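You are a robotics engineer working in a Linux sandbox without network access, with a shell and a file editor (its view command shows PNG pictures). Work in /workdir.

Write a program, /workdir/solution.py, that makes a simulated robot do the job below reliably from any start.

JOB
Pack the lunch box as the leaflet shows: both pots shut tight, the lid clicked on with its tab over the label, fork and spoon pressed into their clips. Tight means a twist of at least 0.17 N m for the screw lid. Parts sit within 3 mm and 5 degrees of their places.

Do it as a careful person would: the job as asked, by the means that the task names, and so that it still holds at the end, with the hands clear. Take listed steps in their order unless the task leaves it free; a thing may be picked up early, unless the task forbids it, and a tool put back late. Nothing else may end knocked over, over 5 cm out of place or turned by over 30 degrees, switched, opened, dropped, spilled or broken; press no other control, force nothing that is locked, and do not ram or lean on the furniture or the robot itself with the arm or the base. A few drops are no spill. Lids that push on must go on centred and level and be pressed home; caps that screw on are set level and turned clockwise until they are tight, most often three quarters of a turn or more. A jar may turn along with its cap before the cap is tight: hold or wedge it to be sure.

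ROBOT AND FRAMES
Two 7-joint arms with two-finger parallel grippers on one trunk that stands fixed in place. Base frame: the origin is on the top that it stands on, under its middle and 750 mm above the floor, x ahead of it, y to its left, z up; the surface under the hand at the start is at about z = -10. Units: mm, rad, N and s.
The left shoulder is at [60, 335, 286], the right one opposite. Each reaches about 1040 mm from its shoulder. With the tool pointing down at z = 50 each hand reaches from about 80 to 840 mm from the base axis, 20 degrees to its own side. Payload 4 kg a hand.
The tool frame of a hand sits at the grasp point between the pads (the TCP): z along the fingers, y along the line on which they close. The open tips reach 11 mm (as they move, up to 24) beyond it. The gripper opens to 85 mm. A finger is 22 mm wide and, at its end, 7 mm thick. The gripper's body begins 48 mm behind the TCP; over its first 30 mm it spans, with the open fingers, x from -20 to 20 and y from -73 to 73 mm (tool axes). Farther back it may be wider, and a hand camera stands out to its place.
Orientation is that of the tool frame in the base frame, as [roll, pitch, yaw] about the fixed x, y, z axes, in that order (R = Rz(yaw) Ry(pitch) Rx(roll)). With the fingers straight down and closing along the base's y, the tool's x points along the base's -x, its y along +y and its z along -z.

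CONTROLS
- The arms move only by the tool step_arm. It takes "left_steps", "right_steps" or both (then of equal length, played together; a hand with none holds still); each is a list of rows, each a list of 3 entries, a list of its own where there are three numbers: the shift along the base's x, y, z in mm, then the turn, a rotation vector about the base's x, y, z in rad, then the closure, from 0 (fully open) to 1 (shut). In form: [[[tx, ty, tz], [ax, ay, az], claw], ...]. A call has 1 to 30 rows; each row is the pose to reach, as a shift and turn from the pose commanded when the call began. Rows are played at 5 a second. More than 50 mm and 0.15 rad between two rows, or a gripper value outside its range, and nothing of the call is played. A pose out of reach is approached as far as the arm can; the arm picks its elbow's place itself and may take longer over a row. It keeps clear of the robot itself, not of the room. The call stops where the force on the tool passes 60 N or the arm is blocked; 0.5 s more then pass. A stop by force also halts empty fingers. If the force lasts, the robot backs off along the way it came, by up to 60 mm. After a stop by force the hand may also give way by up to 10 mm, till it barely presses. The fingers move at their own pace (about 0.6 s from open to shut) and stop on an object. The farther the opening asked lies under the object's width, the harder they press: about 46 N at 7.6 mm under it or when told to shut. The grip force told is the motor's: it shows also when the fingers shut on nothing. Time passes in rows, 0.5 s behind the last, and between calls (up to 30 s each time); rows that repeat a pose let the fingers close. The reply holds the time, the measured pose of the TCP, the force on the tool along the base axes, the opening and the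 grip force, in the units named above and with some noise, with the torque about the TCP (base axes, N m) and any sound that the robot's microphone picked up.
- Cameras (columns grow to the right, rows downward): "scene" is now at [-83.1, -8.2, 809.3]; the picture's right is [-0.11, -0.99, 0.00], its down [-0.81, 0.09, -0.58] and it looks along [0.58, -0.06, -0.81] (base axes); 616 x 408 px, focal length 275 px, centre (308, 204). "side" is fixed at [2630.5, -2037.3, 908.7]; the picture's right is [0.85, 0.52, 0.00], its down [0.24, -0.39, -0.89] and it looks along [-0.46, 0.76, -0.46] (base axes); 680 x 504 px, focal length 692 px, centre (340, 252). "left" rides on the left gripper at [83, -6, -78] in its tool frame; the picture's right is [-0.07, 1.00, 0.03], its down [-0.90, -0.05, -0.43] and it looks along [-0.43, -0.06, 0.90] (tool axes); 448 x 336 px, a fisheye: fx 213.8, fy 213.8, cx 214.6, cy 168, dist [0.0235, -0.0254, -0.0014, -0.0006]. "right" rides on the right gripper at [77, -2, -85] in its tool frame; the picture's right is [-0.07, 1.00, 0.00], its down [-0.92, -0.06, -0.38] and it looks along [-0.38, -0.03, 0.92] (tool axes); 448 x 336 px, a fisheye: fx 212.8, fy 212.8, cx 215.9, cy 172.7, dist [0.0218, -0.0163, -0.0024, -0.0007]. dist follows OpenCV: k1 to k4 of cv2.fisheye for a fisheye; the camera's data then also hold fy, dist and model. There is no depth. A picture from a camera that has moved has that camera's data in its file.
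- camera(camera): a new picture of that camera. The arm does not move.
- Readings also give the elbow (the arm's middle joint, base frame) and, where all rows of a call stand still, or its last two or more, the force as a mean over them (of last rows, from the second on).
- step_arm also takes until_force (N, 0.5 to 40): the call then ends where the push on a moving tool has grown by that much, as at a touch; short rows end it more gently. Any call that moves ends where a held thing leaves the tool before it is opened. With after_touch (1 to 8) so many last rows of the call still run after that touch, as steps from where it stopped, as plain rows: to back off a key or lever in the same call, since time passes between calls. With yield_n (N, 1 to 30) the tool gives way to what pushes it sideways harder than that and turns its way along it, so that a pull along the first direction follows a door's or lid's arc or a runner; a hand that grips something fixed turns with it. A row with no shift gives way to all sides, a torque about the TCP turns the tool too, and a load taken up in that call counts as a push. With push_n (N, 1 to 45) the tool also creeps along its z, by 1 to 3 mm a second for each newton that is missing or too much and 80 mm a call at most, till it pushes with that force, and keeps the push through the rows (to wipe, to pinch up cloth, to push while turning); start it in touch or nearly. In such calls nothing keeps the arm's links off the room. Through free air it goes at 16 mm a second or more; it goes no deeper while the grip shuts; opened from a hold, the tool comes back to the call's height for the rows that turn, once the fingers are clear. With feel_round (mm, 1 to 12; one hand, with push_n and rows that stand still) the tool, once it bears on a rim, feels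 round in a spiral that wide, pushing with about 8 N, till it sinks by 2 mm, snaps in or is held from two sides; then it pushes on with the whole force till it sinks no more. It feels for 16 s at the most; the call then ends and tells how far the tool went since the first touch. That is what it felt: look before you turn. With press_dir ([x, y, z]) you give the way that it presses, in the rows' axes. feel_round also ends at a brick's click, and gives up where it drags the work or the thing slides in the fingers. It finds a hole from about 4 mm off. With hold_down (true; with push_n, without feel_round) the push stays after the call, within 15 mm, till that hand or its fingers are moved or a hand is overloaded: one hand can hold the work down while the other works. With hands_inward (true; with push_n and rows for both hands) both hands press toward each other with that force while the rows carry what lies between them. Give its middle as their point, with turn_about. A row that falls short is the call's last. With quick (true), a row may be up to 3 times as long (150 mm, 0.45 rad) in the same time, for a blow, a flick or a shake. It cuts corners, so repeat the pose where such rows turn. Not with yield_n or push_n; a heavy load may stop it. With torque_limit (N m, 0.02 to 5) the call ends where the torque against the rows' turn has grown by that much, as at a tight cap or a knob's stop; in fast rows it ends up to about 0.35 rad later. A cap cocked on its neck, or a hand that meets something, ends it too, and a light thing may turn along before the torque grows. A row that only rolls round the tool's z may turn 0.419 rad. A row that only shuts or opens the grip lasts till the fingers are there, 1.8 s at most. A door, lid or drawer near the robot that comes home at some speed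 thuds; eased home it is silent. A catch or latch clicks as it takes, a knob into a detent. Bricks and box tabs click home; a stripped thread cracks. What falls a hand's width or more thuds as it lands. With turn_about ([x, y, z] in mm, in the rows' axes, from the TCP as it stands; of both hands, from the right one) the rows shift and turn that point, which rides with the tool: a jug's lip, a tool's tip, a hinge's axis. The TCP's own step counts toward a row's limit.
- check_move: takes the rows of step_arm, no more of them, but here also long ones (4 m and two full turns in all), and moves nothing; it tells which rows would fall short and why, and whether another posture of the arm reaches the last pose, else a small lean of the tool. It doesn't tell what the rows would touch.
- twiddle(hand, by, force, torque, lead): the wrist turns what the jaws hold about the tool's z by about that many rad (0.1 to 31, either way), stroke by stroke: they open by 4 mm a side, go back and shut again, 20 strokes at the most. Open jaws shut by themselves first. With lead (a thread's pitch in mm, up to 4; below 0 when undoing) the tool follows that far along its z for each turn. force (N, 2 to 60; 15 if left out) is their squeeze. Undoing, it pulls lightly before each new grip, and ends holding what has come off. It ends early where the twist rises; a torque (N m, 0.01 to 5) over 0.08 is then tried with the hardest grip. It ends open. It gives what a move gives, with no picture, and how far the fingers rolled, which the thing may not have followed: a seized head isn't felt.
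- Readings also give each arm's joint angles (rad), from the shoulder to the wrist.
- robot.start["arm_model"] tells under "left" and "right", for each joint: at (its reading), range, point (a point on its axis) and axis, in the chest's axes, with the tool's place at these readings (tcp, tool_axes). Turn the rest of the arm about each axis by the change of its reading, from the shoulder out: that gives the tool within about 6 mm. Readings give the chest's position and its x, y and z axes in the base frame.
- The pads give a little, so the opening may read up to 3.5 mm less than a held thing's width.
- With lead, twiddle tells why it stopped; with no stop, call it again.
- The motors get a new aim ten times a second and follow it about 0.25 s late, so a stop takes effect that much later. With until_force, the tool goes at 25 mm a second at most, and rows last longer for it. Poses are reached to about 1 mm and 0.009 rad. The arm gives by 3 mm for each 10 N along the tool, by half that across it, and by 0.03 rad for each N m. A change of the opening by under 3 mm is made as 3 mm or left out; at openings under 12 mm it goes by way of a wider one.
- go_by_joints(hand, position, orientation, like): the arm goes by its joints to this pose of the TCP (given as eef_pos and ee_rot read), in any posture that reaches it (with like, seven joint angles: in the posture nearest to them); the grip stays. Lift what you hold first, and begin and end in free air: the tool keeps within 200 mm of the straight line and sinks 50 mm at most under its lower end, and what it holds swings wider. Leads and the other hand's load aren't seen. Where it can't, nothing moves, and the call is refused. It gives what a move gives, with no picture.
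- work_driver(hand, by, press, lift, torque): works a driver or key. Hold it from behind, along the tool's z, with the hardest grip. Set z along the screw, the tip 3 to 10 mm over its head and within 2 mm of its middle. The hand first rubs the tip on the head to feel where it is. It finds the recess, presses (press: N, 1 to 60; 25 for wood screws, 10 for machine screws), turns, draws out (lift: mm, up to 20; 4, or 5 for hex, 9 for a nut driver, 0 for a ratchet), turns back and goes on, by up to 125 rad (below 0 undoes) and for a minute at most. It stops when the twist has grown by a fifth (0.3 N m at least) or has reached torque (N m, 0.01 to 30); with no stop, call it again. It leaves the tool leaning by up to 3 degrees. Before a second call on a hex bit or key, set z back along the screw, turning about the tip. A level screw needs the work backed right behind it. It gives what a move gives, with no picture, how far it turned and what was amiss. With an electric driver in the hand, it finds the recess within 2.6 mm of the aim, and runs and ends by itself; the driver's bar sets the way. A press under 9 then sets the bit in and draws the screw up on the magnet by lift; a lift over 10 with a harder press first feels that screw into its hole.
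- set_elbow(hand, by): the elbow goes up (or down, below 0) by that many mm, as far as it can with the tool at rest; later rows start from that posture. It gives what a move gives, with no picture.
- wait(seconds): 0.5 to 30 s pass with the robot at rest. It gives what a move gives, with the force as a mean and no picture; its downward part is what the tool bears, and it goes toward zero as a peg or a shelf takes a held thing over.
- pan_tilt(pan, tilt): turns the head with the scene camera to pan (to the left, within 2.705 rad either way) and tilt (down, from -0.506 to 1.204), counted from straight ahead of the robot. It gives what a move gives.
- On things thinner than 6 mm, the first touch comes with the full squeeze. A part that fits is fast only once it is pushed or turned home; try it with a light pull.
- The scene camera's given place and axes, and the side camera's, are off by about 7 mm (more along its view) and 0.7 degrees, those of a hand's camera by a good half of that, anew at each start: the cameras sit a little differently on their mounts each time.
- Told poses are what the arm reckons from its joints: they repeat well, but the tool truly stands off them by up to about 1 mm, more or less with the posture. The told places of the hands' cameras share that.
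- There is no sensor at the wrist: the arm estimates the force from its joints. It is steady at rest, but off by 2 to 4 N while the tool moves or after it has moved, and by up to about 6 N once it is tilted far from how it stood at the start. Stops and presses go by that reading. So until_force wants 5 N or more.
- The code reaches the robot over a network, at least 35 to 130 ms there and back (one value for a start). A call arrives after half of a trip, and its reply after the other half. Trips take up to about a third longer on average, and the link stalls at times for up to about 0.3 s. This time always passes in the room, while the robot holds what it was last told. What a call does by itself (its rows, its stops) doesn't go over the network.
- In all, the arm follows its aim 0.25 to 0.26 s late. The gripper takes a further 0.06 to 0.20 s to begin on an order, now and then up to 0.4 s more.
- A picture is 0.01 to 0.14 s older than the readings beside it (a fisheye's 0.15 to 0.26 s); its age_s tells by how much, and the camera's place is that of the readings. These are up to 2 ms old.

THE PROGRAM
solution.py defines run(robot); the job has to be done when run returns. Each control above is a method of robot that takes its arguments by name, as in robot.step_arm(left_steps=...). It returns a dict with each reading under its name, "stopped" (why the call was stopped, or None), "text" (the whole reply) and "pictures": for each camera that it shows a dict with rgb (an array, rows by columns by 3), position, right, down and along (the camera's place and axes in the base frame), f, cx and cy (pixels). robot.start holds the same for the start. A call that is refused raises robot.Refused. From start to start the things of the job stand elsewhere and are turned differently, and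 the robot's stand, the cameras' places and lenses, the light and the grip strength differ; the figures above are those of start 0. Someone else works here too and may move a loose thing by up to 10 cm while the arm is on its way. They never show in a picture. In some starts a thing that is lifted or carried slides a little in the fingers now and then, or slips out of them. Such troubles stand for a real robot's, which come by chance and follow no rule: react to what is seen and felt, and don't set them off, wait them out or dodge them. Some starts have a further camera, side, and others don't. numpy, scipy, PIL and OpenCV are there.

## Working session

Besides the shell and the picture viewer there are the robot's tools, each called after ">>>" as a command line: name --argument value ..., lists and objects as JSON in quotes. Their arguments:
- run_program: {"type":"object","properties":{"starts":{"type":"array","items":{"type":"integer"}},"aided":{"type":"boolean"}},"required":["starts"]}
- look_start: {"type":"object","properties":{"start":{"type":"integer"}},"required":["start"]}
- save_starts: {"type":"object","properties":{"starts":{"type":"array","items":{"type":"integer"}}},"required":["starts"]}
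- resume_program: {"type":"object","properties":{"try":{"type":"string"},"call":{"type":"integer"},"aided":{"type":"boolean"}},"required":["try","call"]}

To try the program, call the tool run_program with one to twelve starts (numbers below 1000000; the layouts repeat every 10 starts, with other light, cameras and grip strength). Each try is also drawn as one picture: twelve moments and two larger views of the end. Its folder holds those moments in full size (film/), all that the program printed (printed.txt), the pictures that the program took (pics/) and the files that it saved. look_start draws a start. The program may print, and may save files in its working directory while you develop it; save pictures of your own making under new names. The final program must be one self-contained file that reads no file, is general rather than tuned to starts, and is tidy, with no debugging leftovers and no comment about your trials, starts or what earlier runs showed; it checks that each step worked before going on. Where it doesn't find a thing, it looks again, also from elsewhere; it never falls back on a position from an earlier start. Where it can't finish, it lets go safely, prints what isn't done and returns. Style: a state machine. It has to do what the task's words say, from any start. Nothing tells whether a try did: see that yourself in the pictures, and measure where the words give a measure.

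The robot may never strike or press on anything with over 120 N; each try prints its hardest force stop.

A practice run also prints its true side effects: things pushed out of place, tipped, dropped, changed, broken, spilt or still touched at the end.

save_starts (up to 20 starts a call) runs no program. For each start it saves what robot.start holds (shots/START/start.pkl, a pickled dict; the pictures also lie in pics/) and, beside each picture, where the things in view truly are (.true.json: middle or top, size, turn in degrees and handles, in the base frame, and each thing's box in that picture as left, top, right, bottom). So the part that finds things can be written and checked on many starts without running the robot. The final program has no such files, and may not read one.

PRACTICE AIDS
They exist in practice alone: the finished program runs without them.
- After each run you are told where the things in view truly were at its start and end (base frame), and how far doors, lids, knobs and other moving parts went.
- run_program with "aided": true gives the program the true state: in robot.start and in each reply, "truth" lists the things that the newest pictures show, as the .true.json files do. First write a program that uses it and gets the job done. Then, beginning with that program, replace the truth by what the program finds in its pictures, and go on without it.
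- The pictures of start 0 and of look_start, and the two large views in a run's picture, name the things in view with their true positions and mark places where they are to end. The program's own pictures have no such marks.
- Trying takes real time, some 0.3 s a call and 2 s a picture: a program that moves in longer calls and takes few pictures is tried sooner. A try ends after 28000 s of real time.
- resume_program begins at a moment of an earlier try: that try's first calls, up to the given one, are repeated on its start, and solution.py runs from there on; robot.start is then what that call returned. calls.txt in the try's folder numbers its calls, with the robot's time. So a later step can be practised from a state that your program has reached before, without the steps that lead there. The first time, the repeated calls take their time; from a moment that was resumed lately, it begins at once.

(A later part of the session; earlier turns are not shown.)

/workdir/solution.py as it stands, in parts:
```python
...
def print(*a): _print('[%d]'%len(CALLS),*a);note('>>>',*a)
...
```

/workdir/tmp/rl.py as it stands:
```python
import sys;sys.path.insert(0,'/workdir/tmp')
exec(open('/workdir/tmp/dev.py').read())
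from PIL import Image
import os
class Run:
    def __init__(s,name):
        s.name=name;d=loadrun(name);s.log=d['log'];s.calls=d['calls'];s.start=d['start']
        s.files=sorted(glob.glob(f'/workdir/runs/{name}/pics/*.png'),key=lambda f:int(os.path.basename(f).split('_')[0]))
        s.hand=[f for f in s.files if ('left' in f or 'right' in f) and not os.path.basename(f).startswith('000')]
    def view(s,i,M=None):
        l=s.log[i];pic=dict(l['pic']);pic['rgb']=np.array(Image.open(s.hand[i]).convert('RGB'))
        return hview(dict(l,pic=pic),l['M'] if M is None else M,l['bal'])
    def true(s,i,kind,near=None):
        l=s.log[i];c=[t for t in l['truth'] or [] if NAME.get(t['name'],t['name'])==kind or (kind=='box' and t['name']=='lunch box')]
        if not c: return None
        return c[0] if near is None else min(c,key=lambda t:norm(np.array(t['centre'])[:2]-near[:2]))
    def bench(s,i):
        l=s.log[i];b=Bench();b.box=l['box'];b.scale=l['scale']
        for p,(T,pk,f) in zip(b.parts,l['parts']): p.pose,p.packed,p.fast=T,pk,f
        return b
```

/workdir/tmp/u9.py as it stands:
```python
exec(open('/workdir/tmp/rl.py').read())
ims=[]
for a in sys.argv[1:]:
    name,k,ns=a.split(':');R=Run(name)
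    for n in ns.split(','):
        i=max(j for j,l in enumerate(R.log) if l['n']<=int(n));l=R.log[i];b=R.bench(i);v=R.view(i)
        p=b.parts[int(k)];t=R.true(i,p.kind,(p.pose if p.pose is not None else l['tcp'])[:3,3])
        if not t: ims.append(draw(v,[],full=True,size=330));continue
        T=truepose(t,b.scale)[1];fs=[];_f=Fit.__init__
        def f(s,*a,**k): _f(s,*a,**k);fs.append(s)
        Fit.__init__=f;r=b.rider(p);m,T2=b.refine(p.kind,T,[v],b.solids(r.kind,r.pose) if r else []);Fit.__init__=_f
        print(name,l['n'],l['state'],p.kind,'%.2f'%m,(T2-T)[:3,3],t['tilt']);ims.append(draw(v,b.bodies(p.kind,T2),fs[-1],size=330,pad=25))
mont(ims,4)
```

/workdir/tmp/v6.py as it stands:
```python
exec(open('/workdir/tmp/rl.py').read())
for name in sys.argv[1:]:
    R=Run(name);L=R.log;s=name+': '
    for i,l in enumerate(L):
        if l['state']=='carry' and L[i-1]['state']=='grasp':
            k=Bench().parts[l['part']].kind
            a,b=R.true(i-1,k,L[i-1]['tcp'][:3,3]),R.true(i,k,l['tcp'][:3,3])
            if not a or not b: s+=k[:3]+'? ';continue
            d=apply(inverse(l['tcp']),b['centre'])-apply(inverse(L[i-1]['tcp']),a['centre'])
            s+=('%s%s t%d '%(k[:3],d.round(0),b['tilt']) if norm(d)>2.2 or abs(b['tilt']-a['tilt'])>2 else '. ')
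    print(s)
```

>>> run_program --starts '[21,22,23,24,25,26,27,28]' --aided true

```text
start 21: the program ran to its end; ended at 1425 s after 1013 calls; force stops 0; side effects: none; picture: runs/022_start21/film.png
truly, at the start (base frame, mm): long divider middle [314.0, -135.0, 26.0], turned -54.0 degrees; short divider middle [583.0, -63.0, 26.0], turned -68.0 degrees; short divider middle [479.0, 80.0, 26.0], turned -54.0 degrees; dip pot middle [161.0, 144.0, 25.0], turned 31.0 degrees; raisin pot middle [184.0, 85.0, 25.0], turned 28.0 degrees; baking cup middle [370.0, 102.0, 18.0], turned 126.0 degrees; mini quiche middle [227.0, 186.0, 20.0], turned 112.0 degrees; baking cup middle [320.0, 171.0, 18.0], turned 126.0 degrees; mini quiche middle [270.0, 228.0, 20.0], turned 17.0 degrees; clementine middle [245.0, -6.0, 26.0], turned 142.0 degrees; ice pack middle [393.0, 197.0, 19.0], turned 163.0 degrees; snap lid middle [246.0, 125.0, 13.0], turned -72.0 degrees; screw lid middle [292.0, 52.0, 13.0], turned 145.0 degrees; lunch box lid middle [546.0, -304.0, 21.0], turned -69.0 degrees; lunch fork middle [640.0, -204.0, 18.0], turned 122.0 degrees; lunch spoon middle [687.0, -196.0, 18.0], turned 126.0 degrees
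truly, at the end (base frame, mm): long divider middle [431.0, -60.0, 30.0], turned -54.0 degrees; short divider middle [452.0, -89.0, 30.0], turned -144.0 degrees; short divider middle [410.0, -32.0, 30.0], turned -144.0 degrees; dip pot middle [443.0, -139.0, 28.0], turned 31.0 degrees; raisin pot middle [504.0, -96.0, 28.0], turned -74.0 degrees; baking cup middle [401.0, -83.0, 21.0], turned 136.0 degrees; mini quiche middle [403.0, -82.0, 26.0], turned 37.0 degrees; baking cup middle [460.0, -38.0, 21.0], turned 115.0 degrees; mini quiche middle [460.0, -37.0, 26.0], turned -147.0 degrees; clementine middle [359.0, -22.0, 30.0], turned 53.0 degrees; ice pack middle [419.0, 19.0, 23.0], turned 126.0 degrees; snap lid middle [443.0, -139.0, 43.0], turned -56.0 degrees; screw lid middle [504.0, -96.0, 43.0], turned -164.0 degrees; lunch box lid middle [434.0, -58.0, 66.0], turned 126.0 degrees; lunch fork middle [468.0, -36.0, 71.0], turned 126.0 degrees; lunch spoon middle [397.0, -88.0, 71.0], turned 126.0 degrees
[196] SEAT: the short divider stops 31 mm over its place
[1013] The lunch box is packed.

start 22: the program ran to its end; ended at 1240 s after 828 calls; force stops 0; side effects: none; picture: runs/022_start22/film.png
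truly, at the start (base frame, mm): long divider middle [341.0, -109.0, 22.0], turned -71.0 degrees; short divider middle [592.0, -179.0, 22.0], turned 114.0 degrees; short divider middle [578.0, -9.0, 22.0], turned 118.0 degrees; dip pot middle [311.0, 111.0, 21.0], turned -128.0 degrees; raisin pot middle [321.0, 51.0, 21.0], turned -65.0 degrees; baking cup middle [496.0, 61.0, 14.0], turned 95.0 degrees; mini quiche middle [566.0, 134.0, 16.0], turned 3.0 degrees; baking cup middle [488.0, 145.0, 14.0], turned 95.0 degrees; mini quiche middle [302.0, 204.0, 16.0], turned -97.0 degrees; clementine middle [458.0, 246.0, 23.0], turned -159.0 degrees; ice pack middle [392.0, 232.0, 16.0], turned -60.0 degrees; snap lid middle [401.0, 39.0, 9.0], turned 89.0 degrees; screw lid middle [399.0, 124.0, 9.0], turned 136.0 degrees; lunch box lid middle [450.0, -381.0, 18.0], turned -94.0 degrees; lunch fork middle [569.0, -360.0, 14.0], turned -85.0 degrees; lunch spoon middle [609.0, -347.0, 15.0], turned 84.0 degrees
truly, at the end (base frame, mm): long divider middle [465.0, -112.0, 26.0], turned -85.0 degrees; short divider middle [468.0, -147.0, 26.0], turned -175.0 degrees; short divider middle [462.0, -77.0, 26.0], turned 5.0 degrees; dip pot middle [434.0, -186.0, 25.0], turned 67.0 degrees; raisin pot middle [507.0, -180.0, 25.0], turned 24.0 degrees; baking cup middle [427.0, -115.0, 18.0], turned 15.0 degrees; mini quiche middle [501.0, -109.0, 23.0], turned 3.0 degrees; baking cup middle [501.0, -109.0, 18.0], turned 16.0 degrees; mini quiche middle [427.0, -115.0, 23.0], turned 157.0 degrees; clementine middle [421.0, -44.0, 27.0], turned 171.0 degrees; ice pack middle [495.0, -37.0, 19.0], turned -85.0 degrees; snap lid middle [434.0, -186.0, 40.0], turned 58.0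 degrees; screw lid middle [507.0, -180.0, 40.0], turned 65.0 degrees; lunch box lid middle [469.0, -111.0, 62.0], turned 95.0 degrees; lunch fork middle [509.0, -109.0, 68.0], turned 95.0 degrees; lunch spoon middle [421.0, -117.0, 68.0], turned 95.0 degrees
[828] The lunch box is packed.

start 23: the program ran to its end; ended at 1592 s after 1074 calls; force stops 0; side effects: none; picture: runs/022_start23/film.png
truly, at the start (base frame, mm): long divider middle [348.0, -67.0, 23.0], turned -87.0 degrees; short divider middle [604.0, -157.0, 23.0], turned 109.0 degrees; short divider middle [592.0, 24.0, 23.0], turned 117.0 degrees; dip pot middle [433.0, 273.0, 21.0], turned 133.0 degrees; raisin pot middle [517.0, 298.0, 21.0], turned 26.0 degrees; baking cup middle [512.0, 119.0, 14.0], turned 93.0 degrees; mini quiche middle [360.0, 193.0, 16.0], turned -42.0 degrees; baking cup middle [508.0, 206.0, 14.0], turned 93.0 degrees; mini quiche middle [351.0, 126.0, 16.0], turned 63.0 degrees; clementine middle [349.0, 278.0, 23.0], turned 179.0 degrees; ice pack middle [586.0, 210.0, 16.0], turned 54.0 degrees; snap lid middle [444.0, 188.0, 9.0], turned -160.0 degrees; screw lid middle [414.0, 100.0, 9.0], turned -90.0 degrees; lunch box lid middle [436.0, -345.0, 18.0], turned -91.0 degrees; lunch fork middle [552.0, -339.0, 14.0], turned -95.0 degrees; lunch spoon middle [613.0, -332.0, 15.0], turned 84.0 degrees
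truly, at the end (base frame, mm): long divider middle [470.0, -62.0, 26.0], turned -88.0 degrees; short divider middle [471.0, -99.0, 26.0], turned -178.0 degrees; short divider middle [469.0, -25.0, 26.0], turned -178.0 degrees; dip pot middle [433.0, -137.0, 25.0], turned 103.0 degrees; raisin pot middle [511.0, -135.0, 25.0], turned -48.0 degrees; baking cup middle [430.0, -64.0, 18.0], turned 92.0 degrees; mini quiche middle [508.0, -60.0, 23.0], turned -57.0 degrees; baking cup middle [508.0, -61.0, 18.0], turned 148.0 degrees; mini quiche middle [431.0, -64.0, 23.0], turned -12.0 degrees; clementine middle [430.0, 9.0, 27.0], turned -32.0 degrees; ice pack middle [506.0, 13.0, 20.0], turned -89.0 degrees; snap lid middle [433.0, -137.0, 41.0], turned 170.0 degrees; screw lid middle [511.0, -135.0, 41.0], turned -11.0 degrees; lunch box lid middle [474.0, -62.0, 63.0], turned 92.0 degrees; lunch fork middle [516.0, -62.0, 70.0], turned 92.0 degrees; lunch spoon middle [424.0, -66.0, 70.0], turned 91.0 degrees
[228] SEAT: the short divider stops 19 mm over its place
[1074] The lunch box is packed.

start 24: the program ran to its end; ended at 1343 s after 930 calls; force stops 0; side effects: none; picture: runs/022_start24/film.png
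truly, at the start (base frame, mm): long divider middle [338.0, -110.0, 23.0], turned -79.0 degrees; short divider middle [590.0, -157.0, 23.0], turned 66.0 degrees; short divider middle [577.0, 19.0, 23.0], turned 78.0 degrees; dip pot middle [302.0, 222.0, 21.0], turned -1.0 degrees; raisin pot middle [316.0, 160.0, 21.0], turned 21.0 degrees; baking cup middle [491.0, 91.0, 14.0], turned 98.0 degrees; mini quiche middle [409.0, 247.0, 16.0], turned 137.0 degrees; baking cup middle [480.0, 175.0, 14.0], turned 98.0 degrees; mini quiche middle [469.0, 259.0, 16.0], turned 179.0 degrees; clementine middle [327.0, 92.0, 23.0], turned -62.0 degrees; ice pack middle [553.0, 169.0, 16.0], turned -121.0 degrees; snap lid middle [407.0, 176.0, 9.0], turned -25.0 degrees; screw lid middle [425.0, 71.0, 9.0], turned 131.0 degrees; lunch box lid middle [453.0, -332.0, 18.0], turned -87.0 degrees; lunch fork middle [572.0, -330.0, 15.0], turned -89.0 degrees; lunch spoon middle [629.0, -323.0, 15.0], turned 98.0 degrees
truly, at the end (base frame, mm): long divider middle [470.0, -80.0, 27.0], turned -81.0 degrees; short divider middle [465.0, -45.0, 27.0], turned 9.0 degrees; short divider middle [476.0, -115.0, 27.0], turned 9.0 degrees; dip pot middle [444.0, -157.0, 25.0], turned -15.0 degrees; raisin pot middle [517.0, -146.0, 25.0], turned -127.0 degrees; baking cup middle [434.0, -85.0, 18.0], turned -160.0 degrees; mini quiche middle [434.0, -85.0, 23.0], turned 107.0 degrees; baking cup middle [506.0, -74.0, 18.0], turned 179.0 degrees; mini quiche middle [506.0, -74.0, 23.0], turned -120.0 degrees; clementine middle [424.0, -16.0, 27.0], turned 118.0 degrees; ice pack middle [496.0, -3.0, 20.0], turned 97.0 degrees; snap lid middle [444.0, -157.0, 40.0], turned -25.0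 degrees; screw lid middle [517.0, -146.0, 40.0], turned 74.0 degrees; lunch box lid middle [474.0, -79.0, 62.0], turned 99.0 degrees; lunch fork middle [514.0, -75.0, 68.0], turned 99.0 degrees; lunch spoon middle [427.0, -89.0, 68.0], turned 99.0 degrees
[930] The lunch box is packed.

start 25: the program ran to its end; ended at 1430 s after 928 calls; force stops 0; side effects: none; picture: runs/022_start25/film.png
truly, at the start (base frame, mm): long divider middle [327.0, -14.0, 25.0], turned -82.0 degrees; short divider middle [582.0, -90.0, 25.0], turned -59.0 degrees; short divider middle [570.0, 102.0, 25.0], turned -78.0 degrees; dip pot middle [424.0, 354.0, 23.0], turned 171.0 degrees; raisin pot middle [363.0, 317.0, 23.0], turned 3.0 degrees; baking cup middle [468.0, 180.0, 16.0], turned 98.0 degrees; mini quiche middle [300.0, 311.0, 18.0], turned 127.0 degrees; baking cup middle [456.0, 264.0, 16.0], turned 98.0 degrees; mini quiche middle [312.0, 137.0, 18.0], turned -159.0 degrees; clementine middle [308.0, 227.0, 25.0], turned -172.0 degrees; ice pack middle [529.0, 264.0, 18.0], turned 5.0 degrees; snap lid middle [382.0, 243.0, 11.0], turned 167.0 degrees; screw lid middle [403.0, 163.0, 11.0], turned -8.0 degrees; lunch box lid middle [439.0, -279.0, 20.0], turned -80.0 degrees; lunch fork middle [568.0, -249.0, 16.0], turned -70.0 degrees; lunch spoon middle [605.0, -246.0, 17.0], turned 102.0 degrees
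truly, at the end (base frame, mm): long divider middle [444.0, 5.0, 29.0], turned -84.0 degrees; short divider middle [447.0, -30.0, 29.0], turned 5.0 degrees; short divider middle [440.0, 41.0, 29.0], turned 5.0 degrees; dip pot middle [414.0, -70.0, 27.0], turned 34.0 degrees; raisin pot middle [488.0, -63.0, 27.0], turned 9.0 degrees; baking cup middle [406.0, 2.0, 20.0], turned 85.0 degrees; mini quiche middle [480.0, 9.0, 25.0], turned 112.0 degrees; baking cup middle [480.0, 9.0, 20.0], turned 152.0 degrees; mini quiche middle [406.0, 1.0, 25.0], turned -175.0 degrees; clementine middle [399.0, 72.0, 29.0], turned 172.0 degrees; ice pack middle [473.0, 80.0, 22.0], turned -85.0 degrees; snap lid middle [414.0, -70.0, 42.0], turned 150.0 degrees; screw lid middle [488.0, -63.0, 42.0], turned 23.0 degrees; lunch box lid middle [447.0, 6.0, 64.0], turned 95.0 degrees; lunch fork middle [488.0, 8.0, 70.0], turned 95.0 degrees; lunch spoon middle [399.0, -1.0, 70.0], turned 96.0 degrees
[928] The lunch box is packed.

start 26: the program ran to its end; ended at 1294 s after 876 calls; force stops 0; side effects: none; picture: runs/022_start26/film.png
truly, at the start (base frame, mm): long divider middle [342.0, -123.0, 21.0], turned -53.0 degrees; short divider middle [559.0, -59.0, 21.0], turned 116.0 degrees; short divider middle [480.0, 109.0, 21.0], turned -50.0 degrees; dip pot middle [229.0, 200.0, 19.0], turned -152.0 degrees; raisin pot middle [187.0, 75.0, 19.0], turned 43.0 degrees; baking cup middle [371.0, 108.0, 13.0], turned 127.0 degrees; mini quiche middle [165.0, 157.0, 15.0], turned -122.0 degrees; baking cup middle [321.0, 175.0, 13.0], turned 127.0 degrees; mini quiche middle [394.0, 210.0, 15.0], turned -152.0 degrees; clementine middle [239.0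, -7.0, 21.0], turned -141.0 degrees; ice pack middle [266.0, 253.0, 14.0], turned -38.0 degrees; snap lid middle [272.0, 122.0, 8.0], turned -16.0 degrees; screw lid middle [303.0, 43.0, 8.0], turned 31.0 degrees; lunch box lid middle [564.0, -274.0, 16.0], turned 133.0 degrees; lunch fork middle [649.0, -208.0, 13.0], turned 127.0 degrees; lunch spoon middle [700.0, -176.0, 13.0], turned 124.0 degrees
truly, at the end (base frame, mm): long divider middle [439.0, -55.0, 25.0], turned -53.0 degrees; short divider middle [418.0, -27.0, 25.0], turned -144.0 degrees; short divider middle [460.0, -83.0, 25.0], turned 36.0 degrees; dip pot middle [450.0, -133.0, 23.0], turned 132.0 degrees; raisin pot middle [509.0, -89.0, 23.0], turned 172.0 degrees; baking cup middle [408.0, -77.0, 16.0], turned 70.0 degrees; mini quiche middle [408.0, -76.0, 21.0], turned -124.0 degrees; baking cup middle [467.0, -34.0, 16.0], turned -44.0 degrees; mini quiche middle [467.0, -33.0, 21.0], turned 57.0 degrees; clementine middle [368.0, -19.0, 25.0], turned 114.0 degrees; ice pack middle [425.0, 23.0, 18.0], turned 127.0 degrees; snap lid middle [450.0, -133.0, 38.0], turned -91.0 degrees; screw lid middle [509.0, -89.0, 38.0], turned -157.0 degrees; lunch box lid middle [442.0, -53.0, 60.0], turned 126.0 degrees; lunch fork middle [475.0, -31.0, 65.0], turned 126.0 degrees; lunch spoon middle [405.0, -83.0, 65.0], turned 126.0 degrees
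[876] The lunch box is packed.

start 27: the program ran to its end; ended at 1330 s after 901 calls; force stops 0; side effects: none; picture: runs/022_start27/film.png
truly, at the start (base frame, mm): long divider middle [332.0, -60.0, 25.0], turned -86.0 degrees; short divider middle [600.0, -119.0, 25.0], turned -73.0 degrees; short divider middle [584.0, 47.0, 25.0], turned -58.0 degrees; dip pot middle [354.0, 110.0, 24.0], turned 37.0 degrees; raisin pot middle [459.0, 330.0, 24.0], turned 132.0 degrees; baking cup middle [493.0, 146.0, 17.0], turned 96.0 degrees; mini quiche middle [571.0, 245.0, 19.0], turned -143.0 degrees; baking cup middle [484.0, 232.0, 17.0], turned 96.0 degrees; mini quiche middle [319.0, 308.0, 19.0], turned 173.0 degrees; clementine middle [319.0, 234.0, 26.0], turned -167.0 degrees; ice pack middle [397.0, 321.0, 18.0], turned 103.0 degrees; snap lid middle [428.0, 133.0, 11.0], turned 33.0 degrees; screw lid middle [418.0, 201.0, 11.0], turned 175.0 degrees; lunch box lid middle [445.0, -287.0, 20.0], turned 86.0 degrees; lunch fork middle [582.0, -279.0, 17.0], turned -83.0 degrees; lunch spoon middle [620.0, -280.0, 17.0], turned 96.0 degrees
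truly, at the end (base frame, mm): long divider middle [460.0, -37.0, 29.0], turned -85.0 degrees; short divider middle [457.0, -1.0, 29.0], turned -175.0 degrees; short divider middle [464.0, -73.0, 29.0], turned 5.0 degrees; dip pot middle [429.0, -113.0, 27.0], turned 22.0 degrees; raisin pot middle [505.0, -106.0, 27.0], turned 173.0 degrees; baking cup middle [423.0, -41.0, 20.0], turned 86.0 degrees; mini quiche middle [497.0, -34.0, 26.0], turned -84.0 degrees; baking cup middle [497.0, -34.0, 20.0], turned -28.0 degrees; mini quiche middle [423.0, -40.0, 26.0], turned 172.0 degrees; clementine middle [415.0, 30.0, 29.0], turned -93.0 degrees; ice pack middle [491.0, 39.0, 22.0], turned 94.0 degrees; snap lid middle [429.0, -113.0, 43.0], turned 33.0 degrees; screw lid middle [505.0, -106.0, 43.0], turned -167.0 degrees; lunch box lid middle [464.0, -37.0, 65.0], turned 95.0 degrees; lunch fork middle [505.0, -35.0, 71.0], turned 95.0 degrees; lunch spoon middle [415.0, -43.0, 71.0], turned 95.0 degrees
[901] The lunch box is packed.

start 28: the program ran to its end; ended at 1437 s after 941 calls; force stops 0; side effects: none; picture: runs/022_start28/film.png
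truly, at the start (base frame, mm): long divider middle [322.0, -49.0, 26.0], turned 96.0 degrees; short divider middle [571.0, -62.0, 26.0], turned 111.0 degrees; short divider middle [560.0, 112.0, 26.0], turned -58.0 degrees; dip pot middle [309.0, 207.0, 24.0], turned -26.0 degrees; raisin pot middle [367.0, 339.0, 24.0], turned 178.0 degrees; baking cup middle [473.0, 166.0, 17.0], turned 98.0 degrees; mini quiche middle [306.0, 142.0, 19.0], turned 104.0 degrees; baking cup middle [461.0, 251.0, 17.0], turned 98.0 degrees; mini quiche middle [547.0, 263.0, 19.0], turned 153.0 degrees; clementine middle [316.0, 297.0, 26.0], turned 167.0 degrees; ice pack middle [445.0, 342.0, 19.0], turned -15.0 degrees; snap lid middle [409.0, 150.0, 12.0], turned -44.0 degrees; screw lid middle [372.0, 240.0, 12.0], turned -3.0 degrees; lunch box lid middle [437.0, -264.0, 21.0], turned -86.0 degrees; lunch fork middle [567.0, -257.0, 18.0], turned 98.0 degrees; lunch spoon middle [618.0, -266.0, 18.0], turned 112.0 degrees
truly, at the end (base frame, mm): long divider middle [452.0, -10.0, 30.0], turned 98.0 degrees; short divider middle [446.0, 26.0, 30.0], turned -172.0 degrees; short divider middle [456.0, -46.0, 30.0], turned 8.0 degrees; dip pot middle [423.0, -87.0, 28.0], turned -132.0 degrees; raisin pot middle [499.0, -76.0, 28.0], turned -163.0 degrees; baking cup middle [488.0, -5.0, 21.0], turned 176.0 degrees; mini quiche middle [415.0, -15.0, 26.0], turned 118.0 degrees; baking cup middle [414.0, -16.0, 21.0], turned 154.0 degrees; mini quiche middle [488.0, -6.0, 26.0], turned 32.0 degrees; clementine middle [404.0, 57.0, 30.0], turned 136.0 degrees; ice pack middle [478.0, 66.0, 23.0], turned -82.0 degrees; snap lid middle [423.0, -87.0, 43.0], turned -150.0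 degrees; screw lid middle [499.0, -76.0, 43.0], turned -91.0 degrees; lunch box lid middle [455.0, -9.0, 66.0], turned 98.0 degrees; lunch fork middle [496.0, -5.0, 72.0], turned 97.0 degrees; lunch spoon middle [407.0, -18.0, 72.0], turned 98.0 degrees
[678] CARRY: the ice pack has slipped from the fingers
[941] The lunch box is packed.
```

View /workdir/runs/022_start28/film.png

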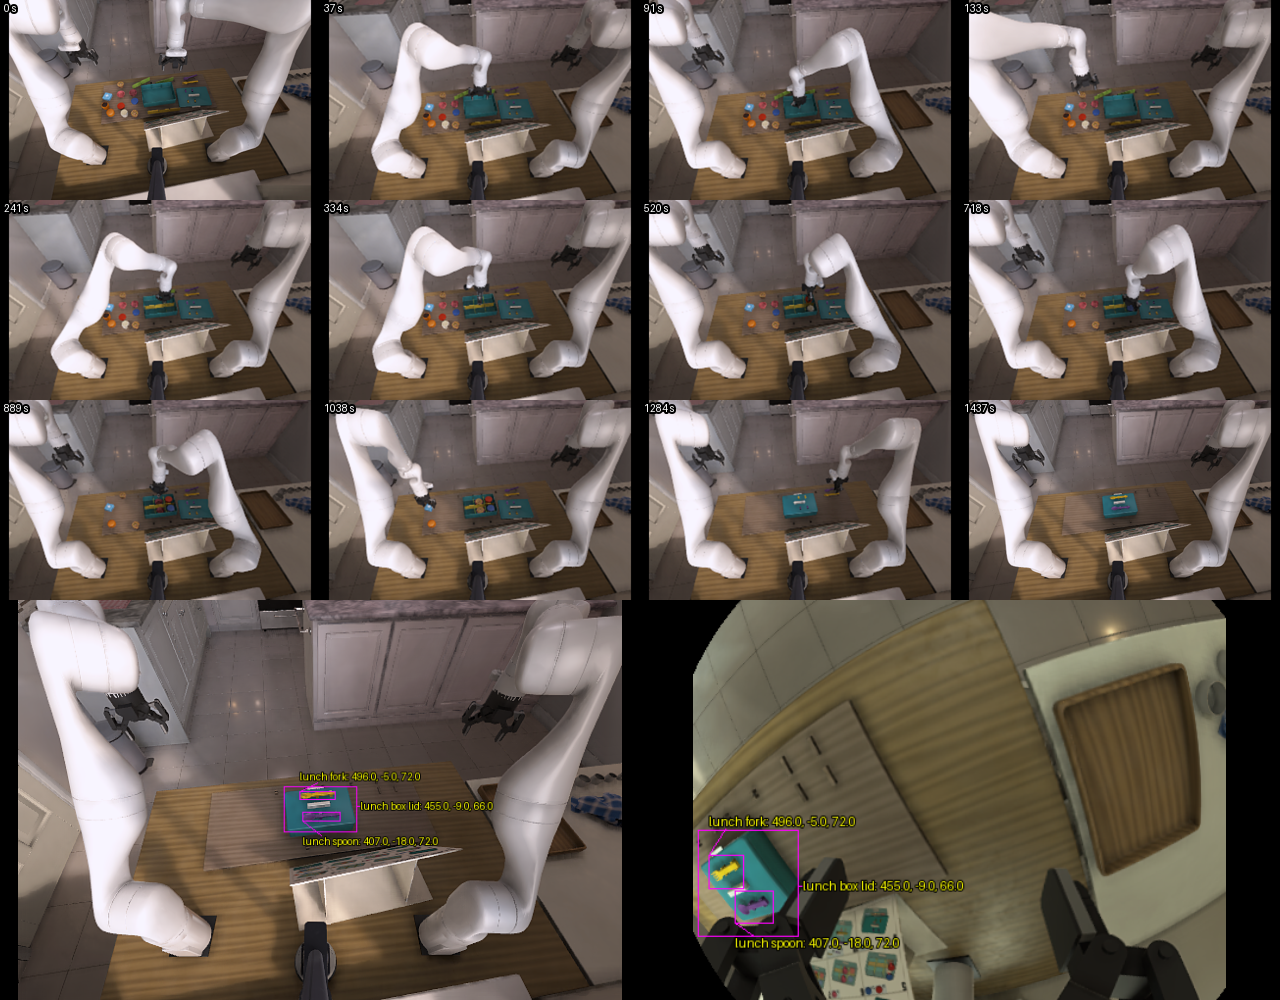

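```bash
cd /workdir; cp solution.py tmp/solution_022.py; cp -r src tmp/src_022; cat > tmp/brief.py <<'EOF'
import sys,re
for r in sys.argv[1:]:
    s=r+': '
    for l in open(f'/workdir/runs/{r}/trace.txt'):
        w=l.split()
        if len(w)<3: continue
        if w[2]=='==': s+=' |%s %s'%(w[3][:2] if w[3]!='LOCATE' else w[0],''.join(x[:3] for x in w[4:]))
        elif w[2]=='met': s+=' m'+w[4]
        elif w[2]=='excess': s+=' e%.1f'%float(w[3])
        elif 'SLID' in l: s+=' SLID'
        elif 'heard' in l: s+=' '+l.split('heard:')[1].strip()
        elif w[2]=='>>>': s+=' >>>'+' '.join(w[3:9])
    print(s)
EOF
python tmp/brief.py 022_start2{1,2,3,4,5,6,7,8}
```

```text
022_start21:  |63 londiv m-0.2 |102 shodiv SLID m39.6 m38.1 m25.2 m24.4 m37.3 m25.6 m27.0 m26.1 >>>SEAT: the short divider stops 31 |222 shodiv m0.0 |259 shodiv m-0.8 |296 raipot |NU raipot |345 dippot |376 scrlid m7.2 |SC scrlid e7.2 e4.6 e4.7 e2.2 e2.1 e0.5 e0.3 e0.4 |NU scrlid |529 snalid m1.7 |SN snalid snap e0.3 |584 bakcup |620 bakcup |654 qui |692 qui |728 icepac |766 qui |804 cle |840 boxlid m1.3 |SN boxlid snap e0.7 |899 for m3.0 |SN for snap e-0.5 |955 spo SLID m0.1 |SN spo snap e-0.4 |FI spo >>>The lunch box is packed.
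022_start22:  |63 londiv m0.1 |101 shodiv m0.2 |142 shodiv m-0.0 |179 raipot |215 dippot SLID |NU dippot |264 scrlid m7.3 |SC scrlid e7.2 e4.8 e4.6 e2.2 e2.1 e0.9 |NU scrlid |403 snalid m2.2 |SN snalid snap e0.7 |462 bakcup |492 bakcup |528 qui |559 qui |593 icepac |628 cle |664 boxlid SLID m1.2 |SN boxlid snap e1.1 |717 for SLID m0.7 |SN for snap e-0.1 |771 spo m1.1 |SN spo snap e-0.0 |FI spo >>>The lunch box is packed.
022_start23:  |64 londiv m-0.0 |98 shodiv m0.1 |136 shodiv SLID m18.7 m16.9 m16.2 m15.6 m17.9 m14.6 m15.6 m15.6 >>>SEAT: the short divider stops 19 |253 shodiv SLID m3.8 m-0.8 |295 raipot |NU raipot |345 dippot |385 scrlid m7.7 |SC scrlid e7.8 e5.2 e5.2 e2.3 e2.5 e0.9 e0.6 e1.0 |NU scrlid |547 snalid m2.0 |SN snalid snap e0.4 |NU snalid |625 bakcup |658 bakcup |NU bakcup |NU bakcup |732 qui |762 qui |795 icepac |833 cle |866 cle |899 boxlid m1.2 |SN boxlid snap e1.3 |959 for m2.0 |SN for snap e-0.2 |1014 spo m1.8 |SN spo snap e0.1 |FI spo >>>The lunch box is packed.
022_start24:  |64 londiv m-0.1 |100 shodiv m0.0 |138 shodiv m46.1 m46.2 m18.9 m19.2 m16.9 m19.6 m16.4 m1.7 |237 raipot |NU raipot |291 dippot |325 scrlid m6.6 |SC scrlid e7.4 e4.7 e4.9 e2.1 e2.2 e0.6 e0.9 e0.8 |NU scrlid |479 snalid m1.7 |SN snalid snap e0.4 |533 bakcup |567 bakcup |600 qui |631 qui |662 icepac |695 cle |729 cle |764 boxlid m1.5 |SN boxlid snap e1.1 |821 for SLID m0.2 |SN for snap e-0.3 |873 spo m2.9 |SN spo snap e-0.5 |FI spo >>>The lunch box is packed.
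022_start25:  |64 londiv m-0.1 |100 shodiv m-0.1 |135 shodiv m0.2 |175 raipot |211 dippot |NU dippot |262 scrlid m7.0 |SC scrlid e6.9 e4.8 e4.4 e2.0 e1.9 e0.5 e0.6 e0.6 |NU scrlid |417 snalid m1.6 |SN snalid snap e0.4 |469 bakcup |504 bakcup |535 qui |571 qui |TA qui |593 qui |TA qui |617 qui |644 qui |678 icepac |706 cle |743 boxlid m7.5 m1.3 |SN boxlid snap e1.2 |810 for m0.9 |SN for snap e-0.2 |869 spo m2.6 |SN spo snap e-0.1 |FI spo >>>The lunch box is packed.
022_start26:  |62 londiv m0.0 |98 shodiv m0.2 |136 shodiv m-0.4 |174 raipot |NU raipot |230 dippot |265 scrlid m5.9 |SC scrlid e6.1 e3.8 e3.8 e1.1 e0.9 e0.7 |NU scrlid |404 snalid m9.0 m1.8 |SN snalid snap e-0.0 |NU snalid |488 bakcup |520 bakcup |554 qui |589 qui |627 icepac |NU icepac |683 cle |713 boxlid m1.2 |SN boxlid snap e0.7 |768 for m1.9 |SN for snap e-0.2 |822 spo m3.0 |SN spo snap e-0.4 |FI spo >>>The lunch box is packed.
022_start27:  |64 londiv m0.2 |100 shodiv m-0.1 |133 shodiv m0.2 |168 raipot |NU raipot |225 dippot |267 scrlid m5.9 |SC scrlid e6.2 e3.4 e3.8 e1.1 e0.9 e0.6 |NU scrlid |399 snalid m2.0 |SN snalid snap e0.5 |454 bakcup |492 bakcup |526 qui |560 qui |596 icepac |633 cle |669 cle |702 cle |737 boxlid m1.3 |SN boxlid snap e0.8 |787 for m2.0 |SN for snap e-0.2 |841 spo m1.2 |SN spo snap e-0.2 |FI spo >>>The lunch box is packed.
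022_start28:  |65 londiv m-0.2 |102 shodiv m-0.1 |141 shodiv m20.7 m15.3 m3.8 m1.8 |200 raipot |233 dippot |271 scrlid m6.8 |SC scrlid e7.1 e4.4 e4.3 e1.9 e1.7 e0.7 |NU scrlid |417 snalid m1.7 snap |SN snalid e0.1 |474 bakcup |511 bakcup |NU bakcup |569 qui |607 qui |620 qui |657 icepac SLID >>>CARRY: the ice pack has slipped |696 icepac |731 cle |767 boxlid SLID m0.0 |SN boxlid snap e1.1 |824 for m1.1 |SN for snap e-0.2 |882 spo m1.8 |SN spo snap e-0.0 |FI spo >>>The lunch box is packed.
```

```bash
cd /workdir && python tmp/v6.py 022_start2{1,2,3,4,5,6,7,8} | cut -c1-300; grep -h SLID runs/022_start2?/trace.txt | sed 's/  */ /g' | cut -c1-190; sed -n '/ 138 .*==/,/ 237 .*==/p' runs/022_start24/trace.txt | sed 's/  */ /g' | cut -c1-170;  sed -n '/ 141 .*==/,/ 200 .*==/p' runs/022_start28/trace.txt | sed 's/  */ /g' | cut -c1-170
```

```text
022_start21: . . . . . . . . . . . . . . . . for[ 1.  1. -0.] t3 . 
022_start22: . . . . . . . . . . . . . box[ 0. -0.  6.] t0 for[0. 0. 5.] t5 . 
022_start23: . . . . . . . . . . . . . . . . . . 
022_start24: . . . . . . . . . . . . . . . for[-0.  1.  3.] t2 . 
022_start25: . . sho[ 1. -2.  0.] t0 . . . . . . . . . . . . . . 
022_start26: . . . . . . . . . . . . . . for[ 1. -0. -0.] t3 . 
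022_start27: . . . . . . . . . . . . . . . . . . 
022_start28: . . sho[-1.  0.  3.] t3 . . . . . . . . ice[214.   7.  72.] t0 . . box[-1.  0.  4.] t0 . . 
 120 207.5 in hand SLID 0.98 [-0.5 0.5 -1.6 0. 0.4 -0. ] 0.75 [ 0.4 -0.8 2.7 0. -3.4 -0.1] true-est [ 0.6 -0.8 -0.6] yaw -0.5 tilt 0 gap 2.8
 973 1369.7 in hand SLID 0.93 [-1.6 0.3 0.7 0. -0.8 0. ] 0.89 [ 1. -0.1 1.2 0. -2. -0.1] true-est [ 2.1 -0.2 -1.2] yaw 0.3 tilt 2 gap 11.6
 230 381.6 in hand SLID 1.00 [ 0.5 0.3 0.1 0. -1.2 -0. ] 1.00 [ 6.7 -0.4 -2.6 0. -6.9 -0. ] true-est [ 0.2 -1. -0.9] yaw 0.0 tilt 0 gap 44.4
 682 1035.5 in hand SLID 0.92 [-0.2 0.3 0.6 0. -0.1 -0.1] 0.91 [-0.4 -0.2 6.4 0. 0. 0.1] true-est [-0.1 -0.6 4.3] yaw 0.1 tilt 0 gap 13.2
 736 1110.1 in hand SLID 0.95 [-0.2 0.5 -0.5 0. 0.2 0.2] 0.93 [ 1.6 0. 3. 0. -4.4 0.2] true-est [0. 0.1 3.5] yaw -0.3 tilt 5 gap 11.7
 156 273.1 in hand SLID 0.99 [-0.3 0.1 -1.7 0. 0.1 -0. ] 0.89 [ 2. -0.1 3.2 0. -2.8 -0.1] true-est [ 0.4 -0.1 -0.6] yaw -0.3 tilt 0 gap 2.7
 268 432.0 in hand SLID 0.97 [-0.4 0.2 -2.2 0. -0. 0. ] 0.84 [ 0.7 0. 2.5 0. -2. -0.4] true-est [ 0.5 -0.4 0.1] yaw 0.2 tilt 0 gap 2.7
 837 1213.2 in hand SLID 0.95 [ 0.8 -0. -0.7 0. -0.1 -0.2] 0.88 [ 1.5 1.1 1. 0. -2.2 -0. ] true-est [0.4 1.2 1. ] yaw 0.3 tilt 2 gap 11.7
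 678 1047.5 in hand SLID 0.97 [ 0.7 0.2 -1.3 0. 0.1 -0. ] 0.10 [ 5.4 2.4 0.2 0. -0.4 0.1] true-est [213.9 7. 71.4] yaw 84.5 tilt 0 gap 49.1
 788 1219.5 in hand SLID 0.88 [-0.4 0.1 0.4 0. -0. 0.3] 0.90 [-0.4 -0.2 5. 0. -0.1 0.1] true-est [-0.8 -0.4 3.3] yaw 0.0 tilt 0 gap 13.7
 138 251.9 == LOCATE short divider
 142 258.6 locate right m 98 0 true-est [ 0.3 -0.7 -0.6] yaw -0.4 tilt 0 gap 85.3 0.0 w 0.8
 153 270.3 grasp right m 95 true-est [ 0.7 0.2 -0.6] yaw -0.4 tilt 0 gap 2.9 42.3 w 0.8
 156 274.9 in hand 0.96 [-0.1 -0.1 -1.4 0. 1.1 -0. ] 0.82 [ 0.1 0. -0.2 0. 0.3 -0.2] true-est [ 0.2 0.4 -1.1] yaw 0.2 tilt 0 gap 2.9
 157 276.4 carry right m 96 82 68
 166 284.9 met at 46.1 [-0. -0.]
 174 292.9 met at 46.2 [ 1. -0.]
 184 305.5 met at 18.9 [ 2. -0.]
 190 311.8 met at 19.2 [ 2. -3.]
 193 314.9 seat -> CARRY d [ 1.96 3.62 31.43] push 0.1 w -0.5 yaw -90
 196 317.4 in hand 0.82 [ 0.1 0. -0.2 0. 0.3 -0.2] 0.78 [-0.6 0.1 1.1 0. 2.2 -0.1] true-est [0.9 0.3 1.2] yaw 0.1 tilt 3 gap 2.9
 197 318.9 carry right m 82 77 68
 206 330.2 met at 16.9 [-0. -0.]
 210 334.1 met at 19.6 [-0. -1.]
 219 343.6 met at 16.4 [-0. 1.]
 226 352.1 met at 1.7 [-0. -2.]
 228 353.8 seat -> RELEASE d [-0.31 2.38 0.53] push 8.9 w -0.5 yaw -90
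 237 368.6 check right m 92 83 sho[-0. -0.1]-0.1 true-est [-0.8 0.1 0.7] yaw -0.5 tilt 0
 237 368.6 == LOCATE raisin pot
 141 260.0 == LOCATE short divider
 145 264.0 locate left m 84 2 true-est [ 0.3 0.5 -0.7] yaw 0.4 tilt 0 gap 85.1 0.0 w -0.5
 153 272.7 grasp left m 88 true-est [ 0.7 -0.4 -0.7] yaw 0.4 tilt 0 gap 2.9 43.1 w -0.5
 156 277.8 in hand 0.90 [-0.2 -0.1 -3.3 0. 0.6 0.1] 0.93 [-0.6 -0.1 1.5 0. 1.2 -0. ] true-est [0.1 0.2 2.4] yaw 0.9 tilt 3 gap 2.9
 157 279.4 carry left m 90 92 70
 166 290.9 met at 20.7 [ 0. -0.]
 173 298.8 met at 15.3 [ 0. -1.]
 182 309.1 met at 3.8 [0. 1.]
 189 317.3 met at 1.8 [ 0. -2.]
 191 319.3 seat -> RELEASE d [0.01 2.06 1.29] push 9.6 w 0.8 yaw -90
 200 334.7 check left m 93 78 sho[ 0.1 -2.8]0.4 sho[-0.2 -3.9]-0.2 true-est [-0.4 -4. 0.8] yaw 0.1 tilt 0
 200 334.7 == LOCATE raisin pot
```

```bash
cd /workdir && sed -n '/ 571 .*==/,/ 678 .*==/p' runs/022_start25/trace.txt | sed 's/  */ /g' | cut -c1-150;  sed -n '/ 633 .*==/,/ 737 .*==/p' runs/022_start27/trace.txt | sed 's/  */ /g; s/sho\[[^]]*\][-0-9.]*//g' | cut -c1-150; python tmp/u9.py 022_start25:10:573,575,597 022_start27:12:667,669,702 022_start28:10:618
```

```text
 571 896.3 == LOCATE quiche
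 575 903.0 locate right m 20 88 63 19 0 0 0 13 gap 85.2 0.0 w -0.7
 575 903.0 == TAKE_STOCK quiche
 593 939.1 take_stock [('quiche', 'true-est [-0.1 -0.9 -0.1] yaw 0.0 tilt 0')]
 593 939.1 == LOCATE quiche
 599 953.0 locate right m 18 85 60 17 0 0 0 0 gap 85.2 0.2 w -0.7
 599 953.0 == TAKE_STOCK quiche
 617 989.2 take_stock [('quiche', 'true-est [-0. -0.9 -0.1] yaw 0.0 tilt 0')]
 617 989.2 == LOCATE quiche
 621 997.0 locate left m 89 true-est [-0.3 -0.3 0.1] yaw 0.0 tilt 0 gap 85.2 0.0 w 0.3
 626 1002.6 grasp left m 78 true-est [-0.3 -0.3 0.1] yaw 0.0 tilt 0 gap 46.0 1.6 w 0.3
 629 1008.3 in hand 0.65 [-2.6 -0. 1.6 0. 0.5 -0. ] 0.97 [-1.7 0.6 2.2 0. -0. -0. ] true-est [-1.2 1. 0.2] yaw 0.0 tilt 0 gap 46.0
 630 1012.1 carry left m 65 97 100 100
 635 1018.8 seat -> RELEASE d [-0.18 -0.32 1.06] push -1.0 w 0.1 yaw -135
 644 1032.4 check left m 94 94 92 74 68 88 85 bak[ 0.3 -1.2] bak[-0.4 -0.3] qui[-1.1 1. ] qui[-0.3 -2. ] true-est [ 0.4 -0.7 0.4] yaw 0.0 tilt 0
 644 1032.4 == LOCATE quiche
 648 1040.0 locate left m 86 true-est [ 0.4 -0.7 -0.4] yaw 0.0 tilt 0 gap 85.2 0.2 w 0.1
 656 1049.6 ! stopped in row 3 (left hand): the held thing left the tool; the commanded pose is now the measured one 
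 657 1049.6 grasp left m 61 true-est [ 0.2 0.7 -0.4] yaw 0.0 tilt 0 gap 46.0 3.4 w 0.1
 660 1053.1 in hand 0.66 [-2.5 0.6 3.1 0. -1.9 -0. ] 0.97 [-0.4 -0.4 1.1 0. 1. -0. ] true-est [0.5 0.1 0.4] yaw 0.0 tilt 0 gap 45.6
 661 1054.9 carry left m 66 97 100 100
 669 1064.1 seat -> RELEASE d [-0.52 -0.01 0.6 ] push 1.9 w 0.1 yaw -135
 678 1077.8 check left m 93 89 91 60 61 88 82 bak[ 0.6 -0.2] qui[-1.1 1. ] qui[-0.2 -0.9] true-est [-0.4 -1. 0.4] yaw 0.0 tilt 0
 678 1077.8 == LOCATE ice pack
 633 961.7 == LOCATE clementine
 639 974.3 locate right m 97 true-est [ 0.4 0.9 -1.6] yaw 0.0 tilt 0 gap 85.1 0.1 w 0.0
 650 985.5 grasp right m 67 true-est [ 0.4 0.9 -1.6] yaw 0.0 tilt 0 gap 50.0 3.1 w 0.0
 653 990.3 in hand 0.95 [-1.3 -0.2 2.7 0. -0.6 0. ] 0.97 [-1.2 -0.3 2.7 0. -0.6 -0. ] true-est [ 0.6 -0.2 -0.6] yaw 0.0 tilt 0 gap 50.0
 654 991.8 carry right m 94 97 88
 660 999.4 seat -> RELEASE d [-0.28 0.11 0.76] push 0.3 w 0.1 yaw -45
 669 1012.9 check right m 91 84 66 59 60 51 51 82 82 97 87  dip[ 1. -1.2] bak[-1. -1.] qui[1.8 1. ] qui[-1.1 -1.5] cle[ 3.2 -1.2] true-est [ 0.9 -1.5 
 669 1012.9 == LOCATE clementine
 673 1020.7 locate right m 91 true-est [ 1.5 0.2 -0.6] yaw 0.0 tilt 0 gap 85.1 0.1 w 0.1
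 681 1028.8 grasp right m 59 true-est [ 0.1 0.1 -1.6] yaw 0.0 tilt 0 gap 50.0 2.0 w 0.1
 684 1034.0 in hand 0.62 [ 0.3 -0.4 0.1 0. -0.5 0. ] 0.97 [-1.5 -0.1 2.9 0. -0.2 -0. ] true-est [-1. 0.5 -1.4] yaw 0.0 tilt 1 gap 50.0
 685 1035.5 carry right m 62 97 90
 693 1044.4 seat -> RELEASE d [0.2 0.3 1.3] push -0.3 w 1.7 yaw 45
 702 1057.7 check right m 91 86 67 62 54 54 76 76 95 86  dip[ 0.5 -1.2] bak[-0.7 -1.3] qui[1.2 1.4] qui[-1. -1.2] cle[2.6 0.2] true-est [ 0.7 -1.3 0.6
 702 1057.7 == LOCATE clementine
 706 1065.2 locate right m 83 true-est [ 1.2 0.5 -0.6] yaw 0.0 tilt 0 gap 85.1 0.0 w 0.1
 715 1075.2 ! stopped in row 3 (right hand): the held thing left the tool; the commanded pose is now the measured one 
 716 1075.2 grasp right m 58 true-est [ 0.4 1.1 -1.6] yaw 0.0 tilt 0 gap 50.0 2.4 w 0.1
 719 1078.4 in hand 0.44 [ 4.5 -0.8 -3.5 0. 0.5 0. ] 0.99 [-1.3 -0.6 2.3 0. -0.5 0. ] true-est [ 0.3 -0.1 -0.5] yaw 0.0 tilt 0 gap 50.0
 720 1079.9 carry right m 43 98 87
 728 1089.0 seat -> RELEASE d [0.27 0.69 0.8 ] push 1.0 w 0.1 yaw -45
 737 1102.7 check right m 90 77 68 60 53 58 81 80 97 86  dip[ 0.3 -1.3] bak[-0.9 -1. ] qui[1.1 1. ] qui[-1.7 -1.4] cle[ 2.2 -1.4] true-est [ 0.5 -1.6 
 737 1102.7 == LOCATE box lid
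022_start25 573 locate quiche 0.19 [-0.59  0.56  0.  ] 0
022_start25 575 locate quiche 0.20 [-0.81 -0.04  0.  ] 0
022_start25 597 locate quiche 0.20 [-0.68  0.53  0.  ] 0
022_start27 666 check clementine 0.87 [-1.33 -0.93  0.  ] 0
022_start27 669 check clementine 0.98 [-0.3  -2.62  0.  ] 0
022_start27 702 check clementine 0.98 [-0.06 -1.99  0.  ] 0
022_start28 613 locate quiche 0.62 [-0.16 -0.49  0.  ] 0
```

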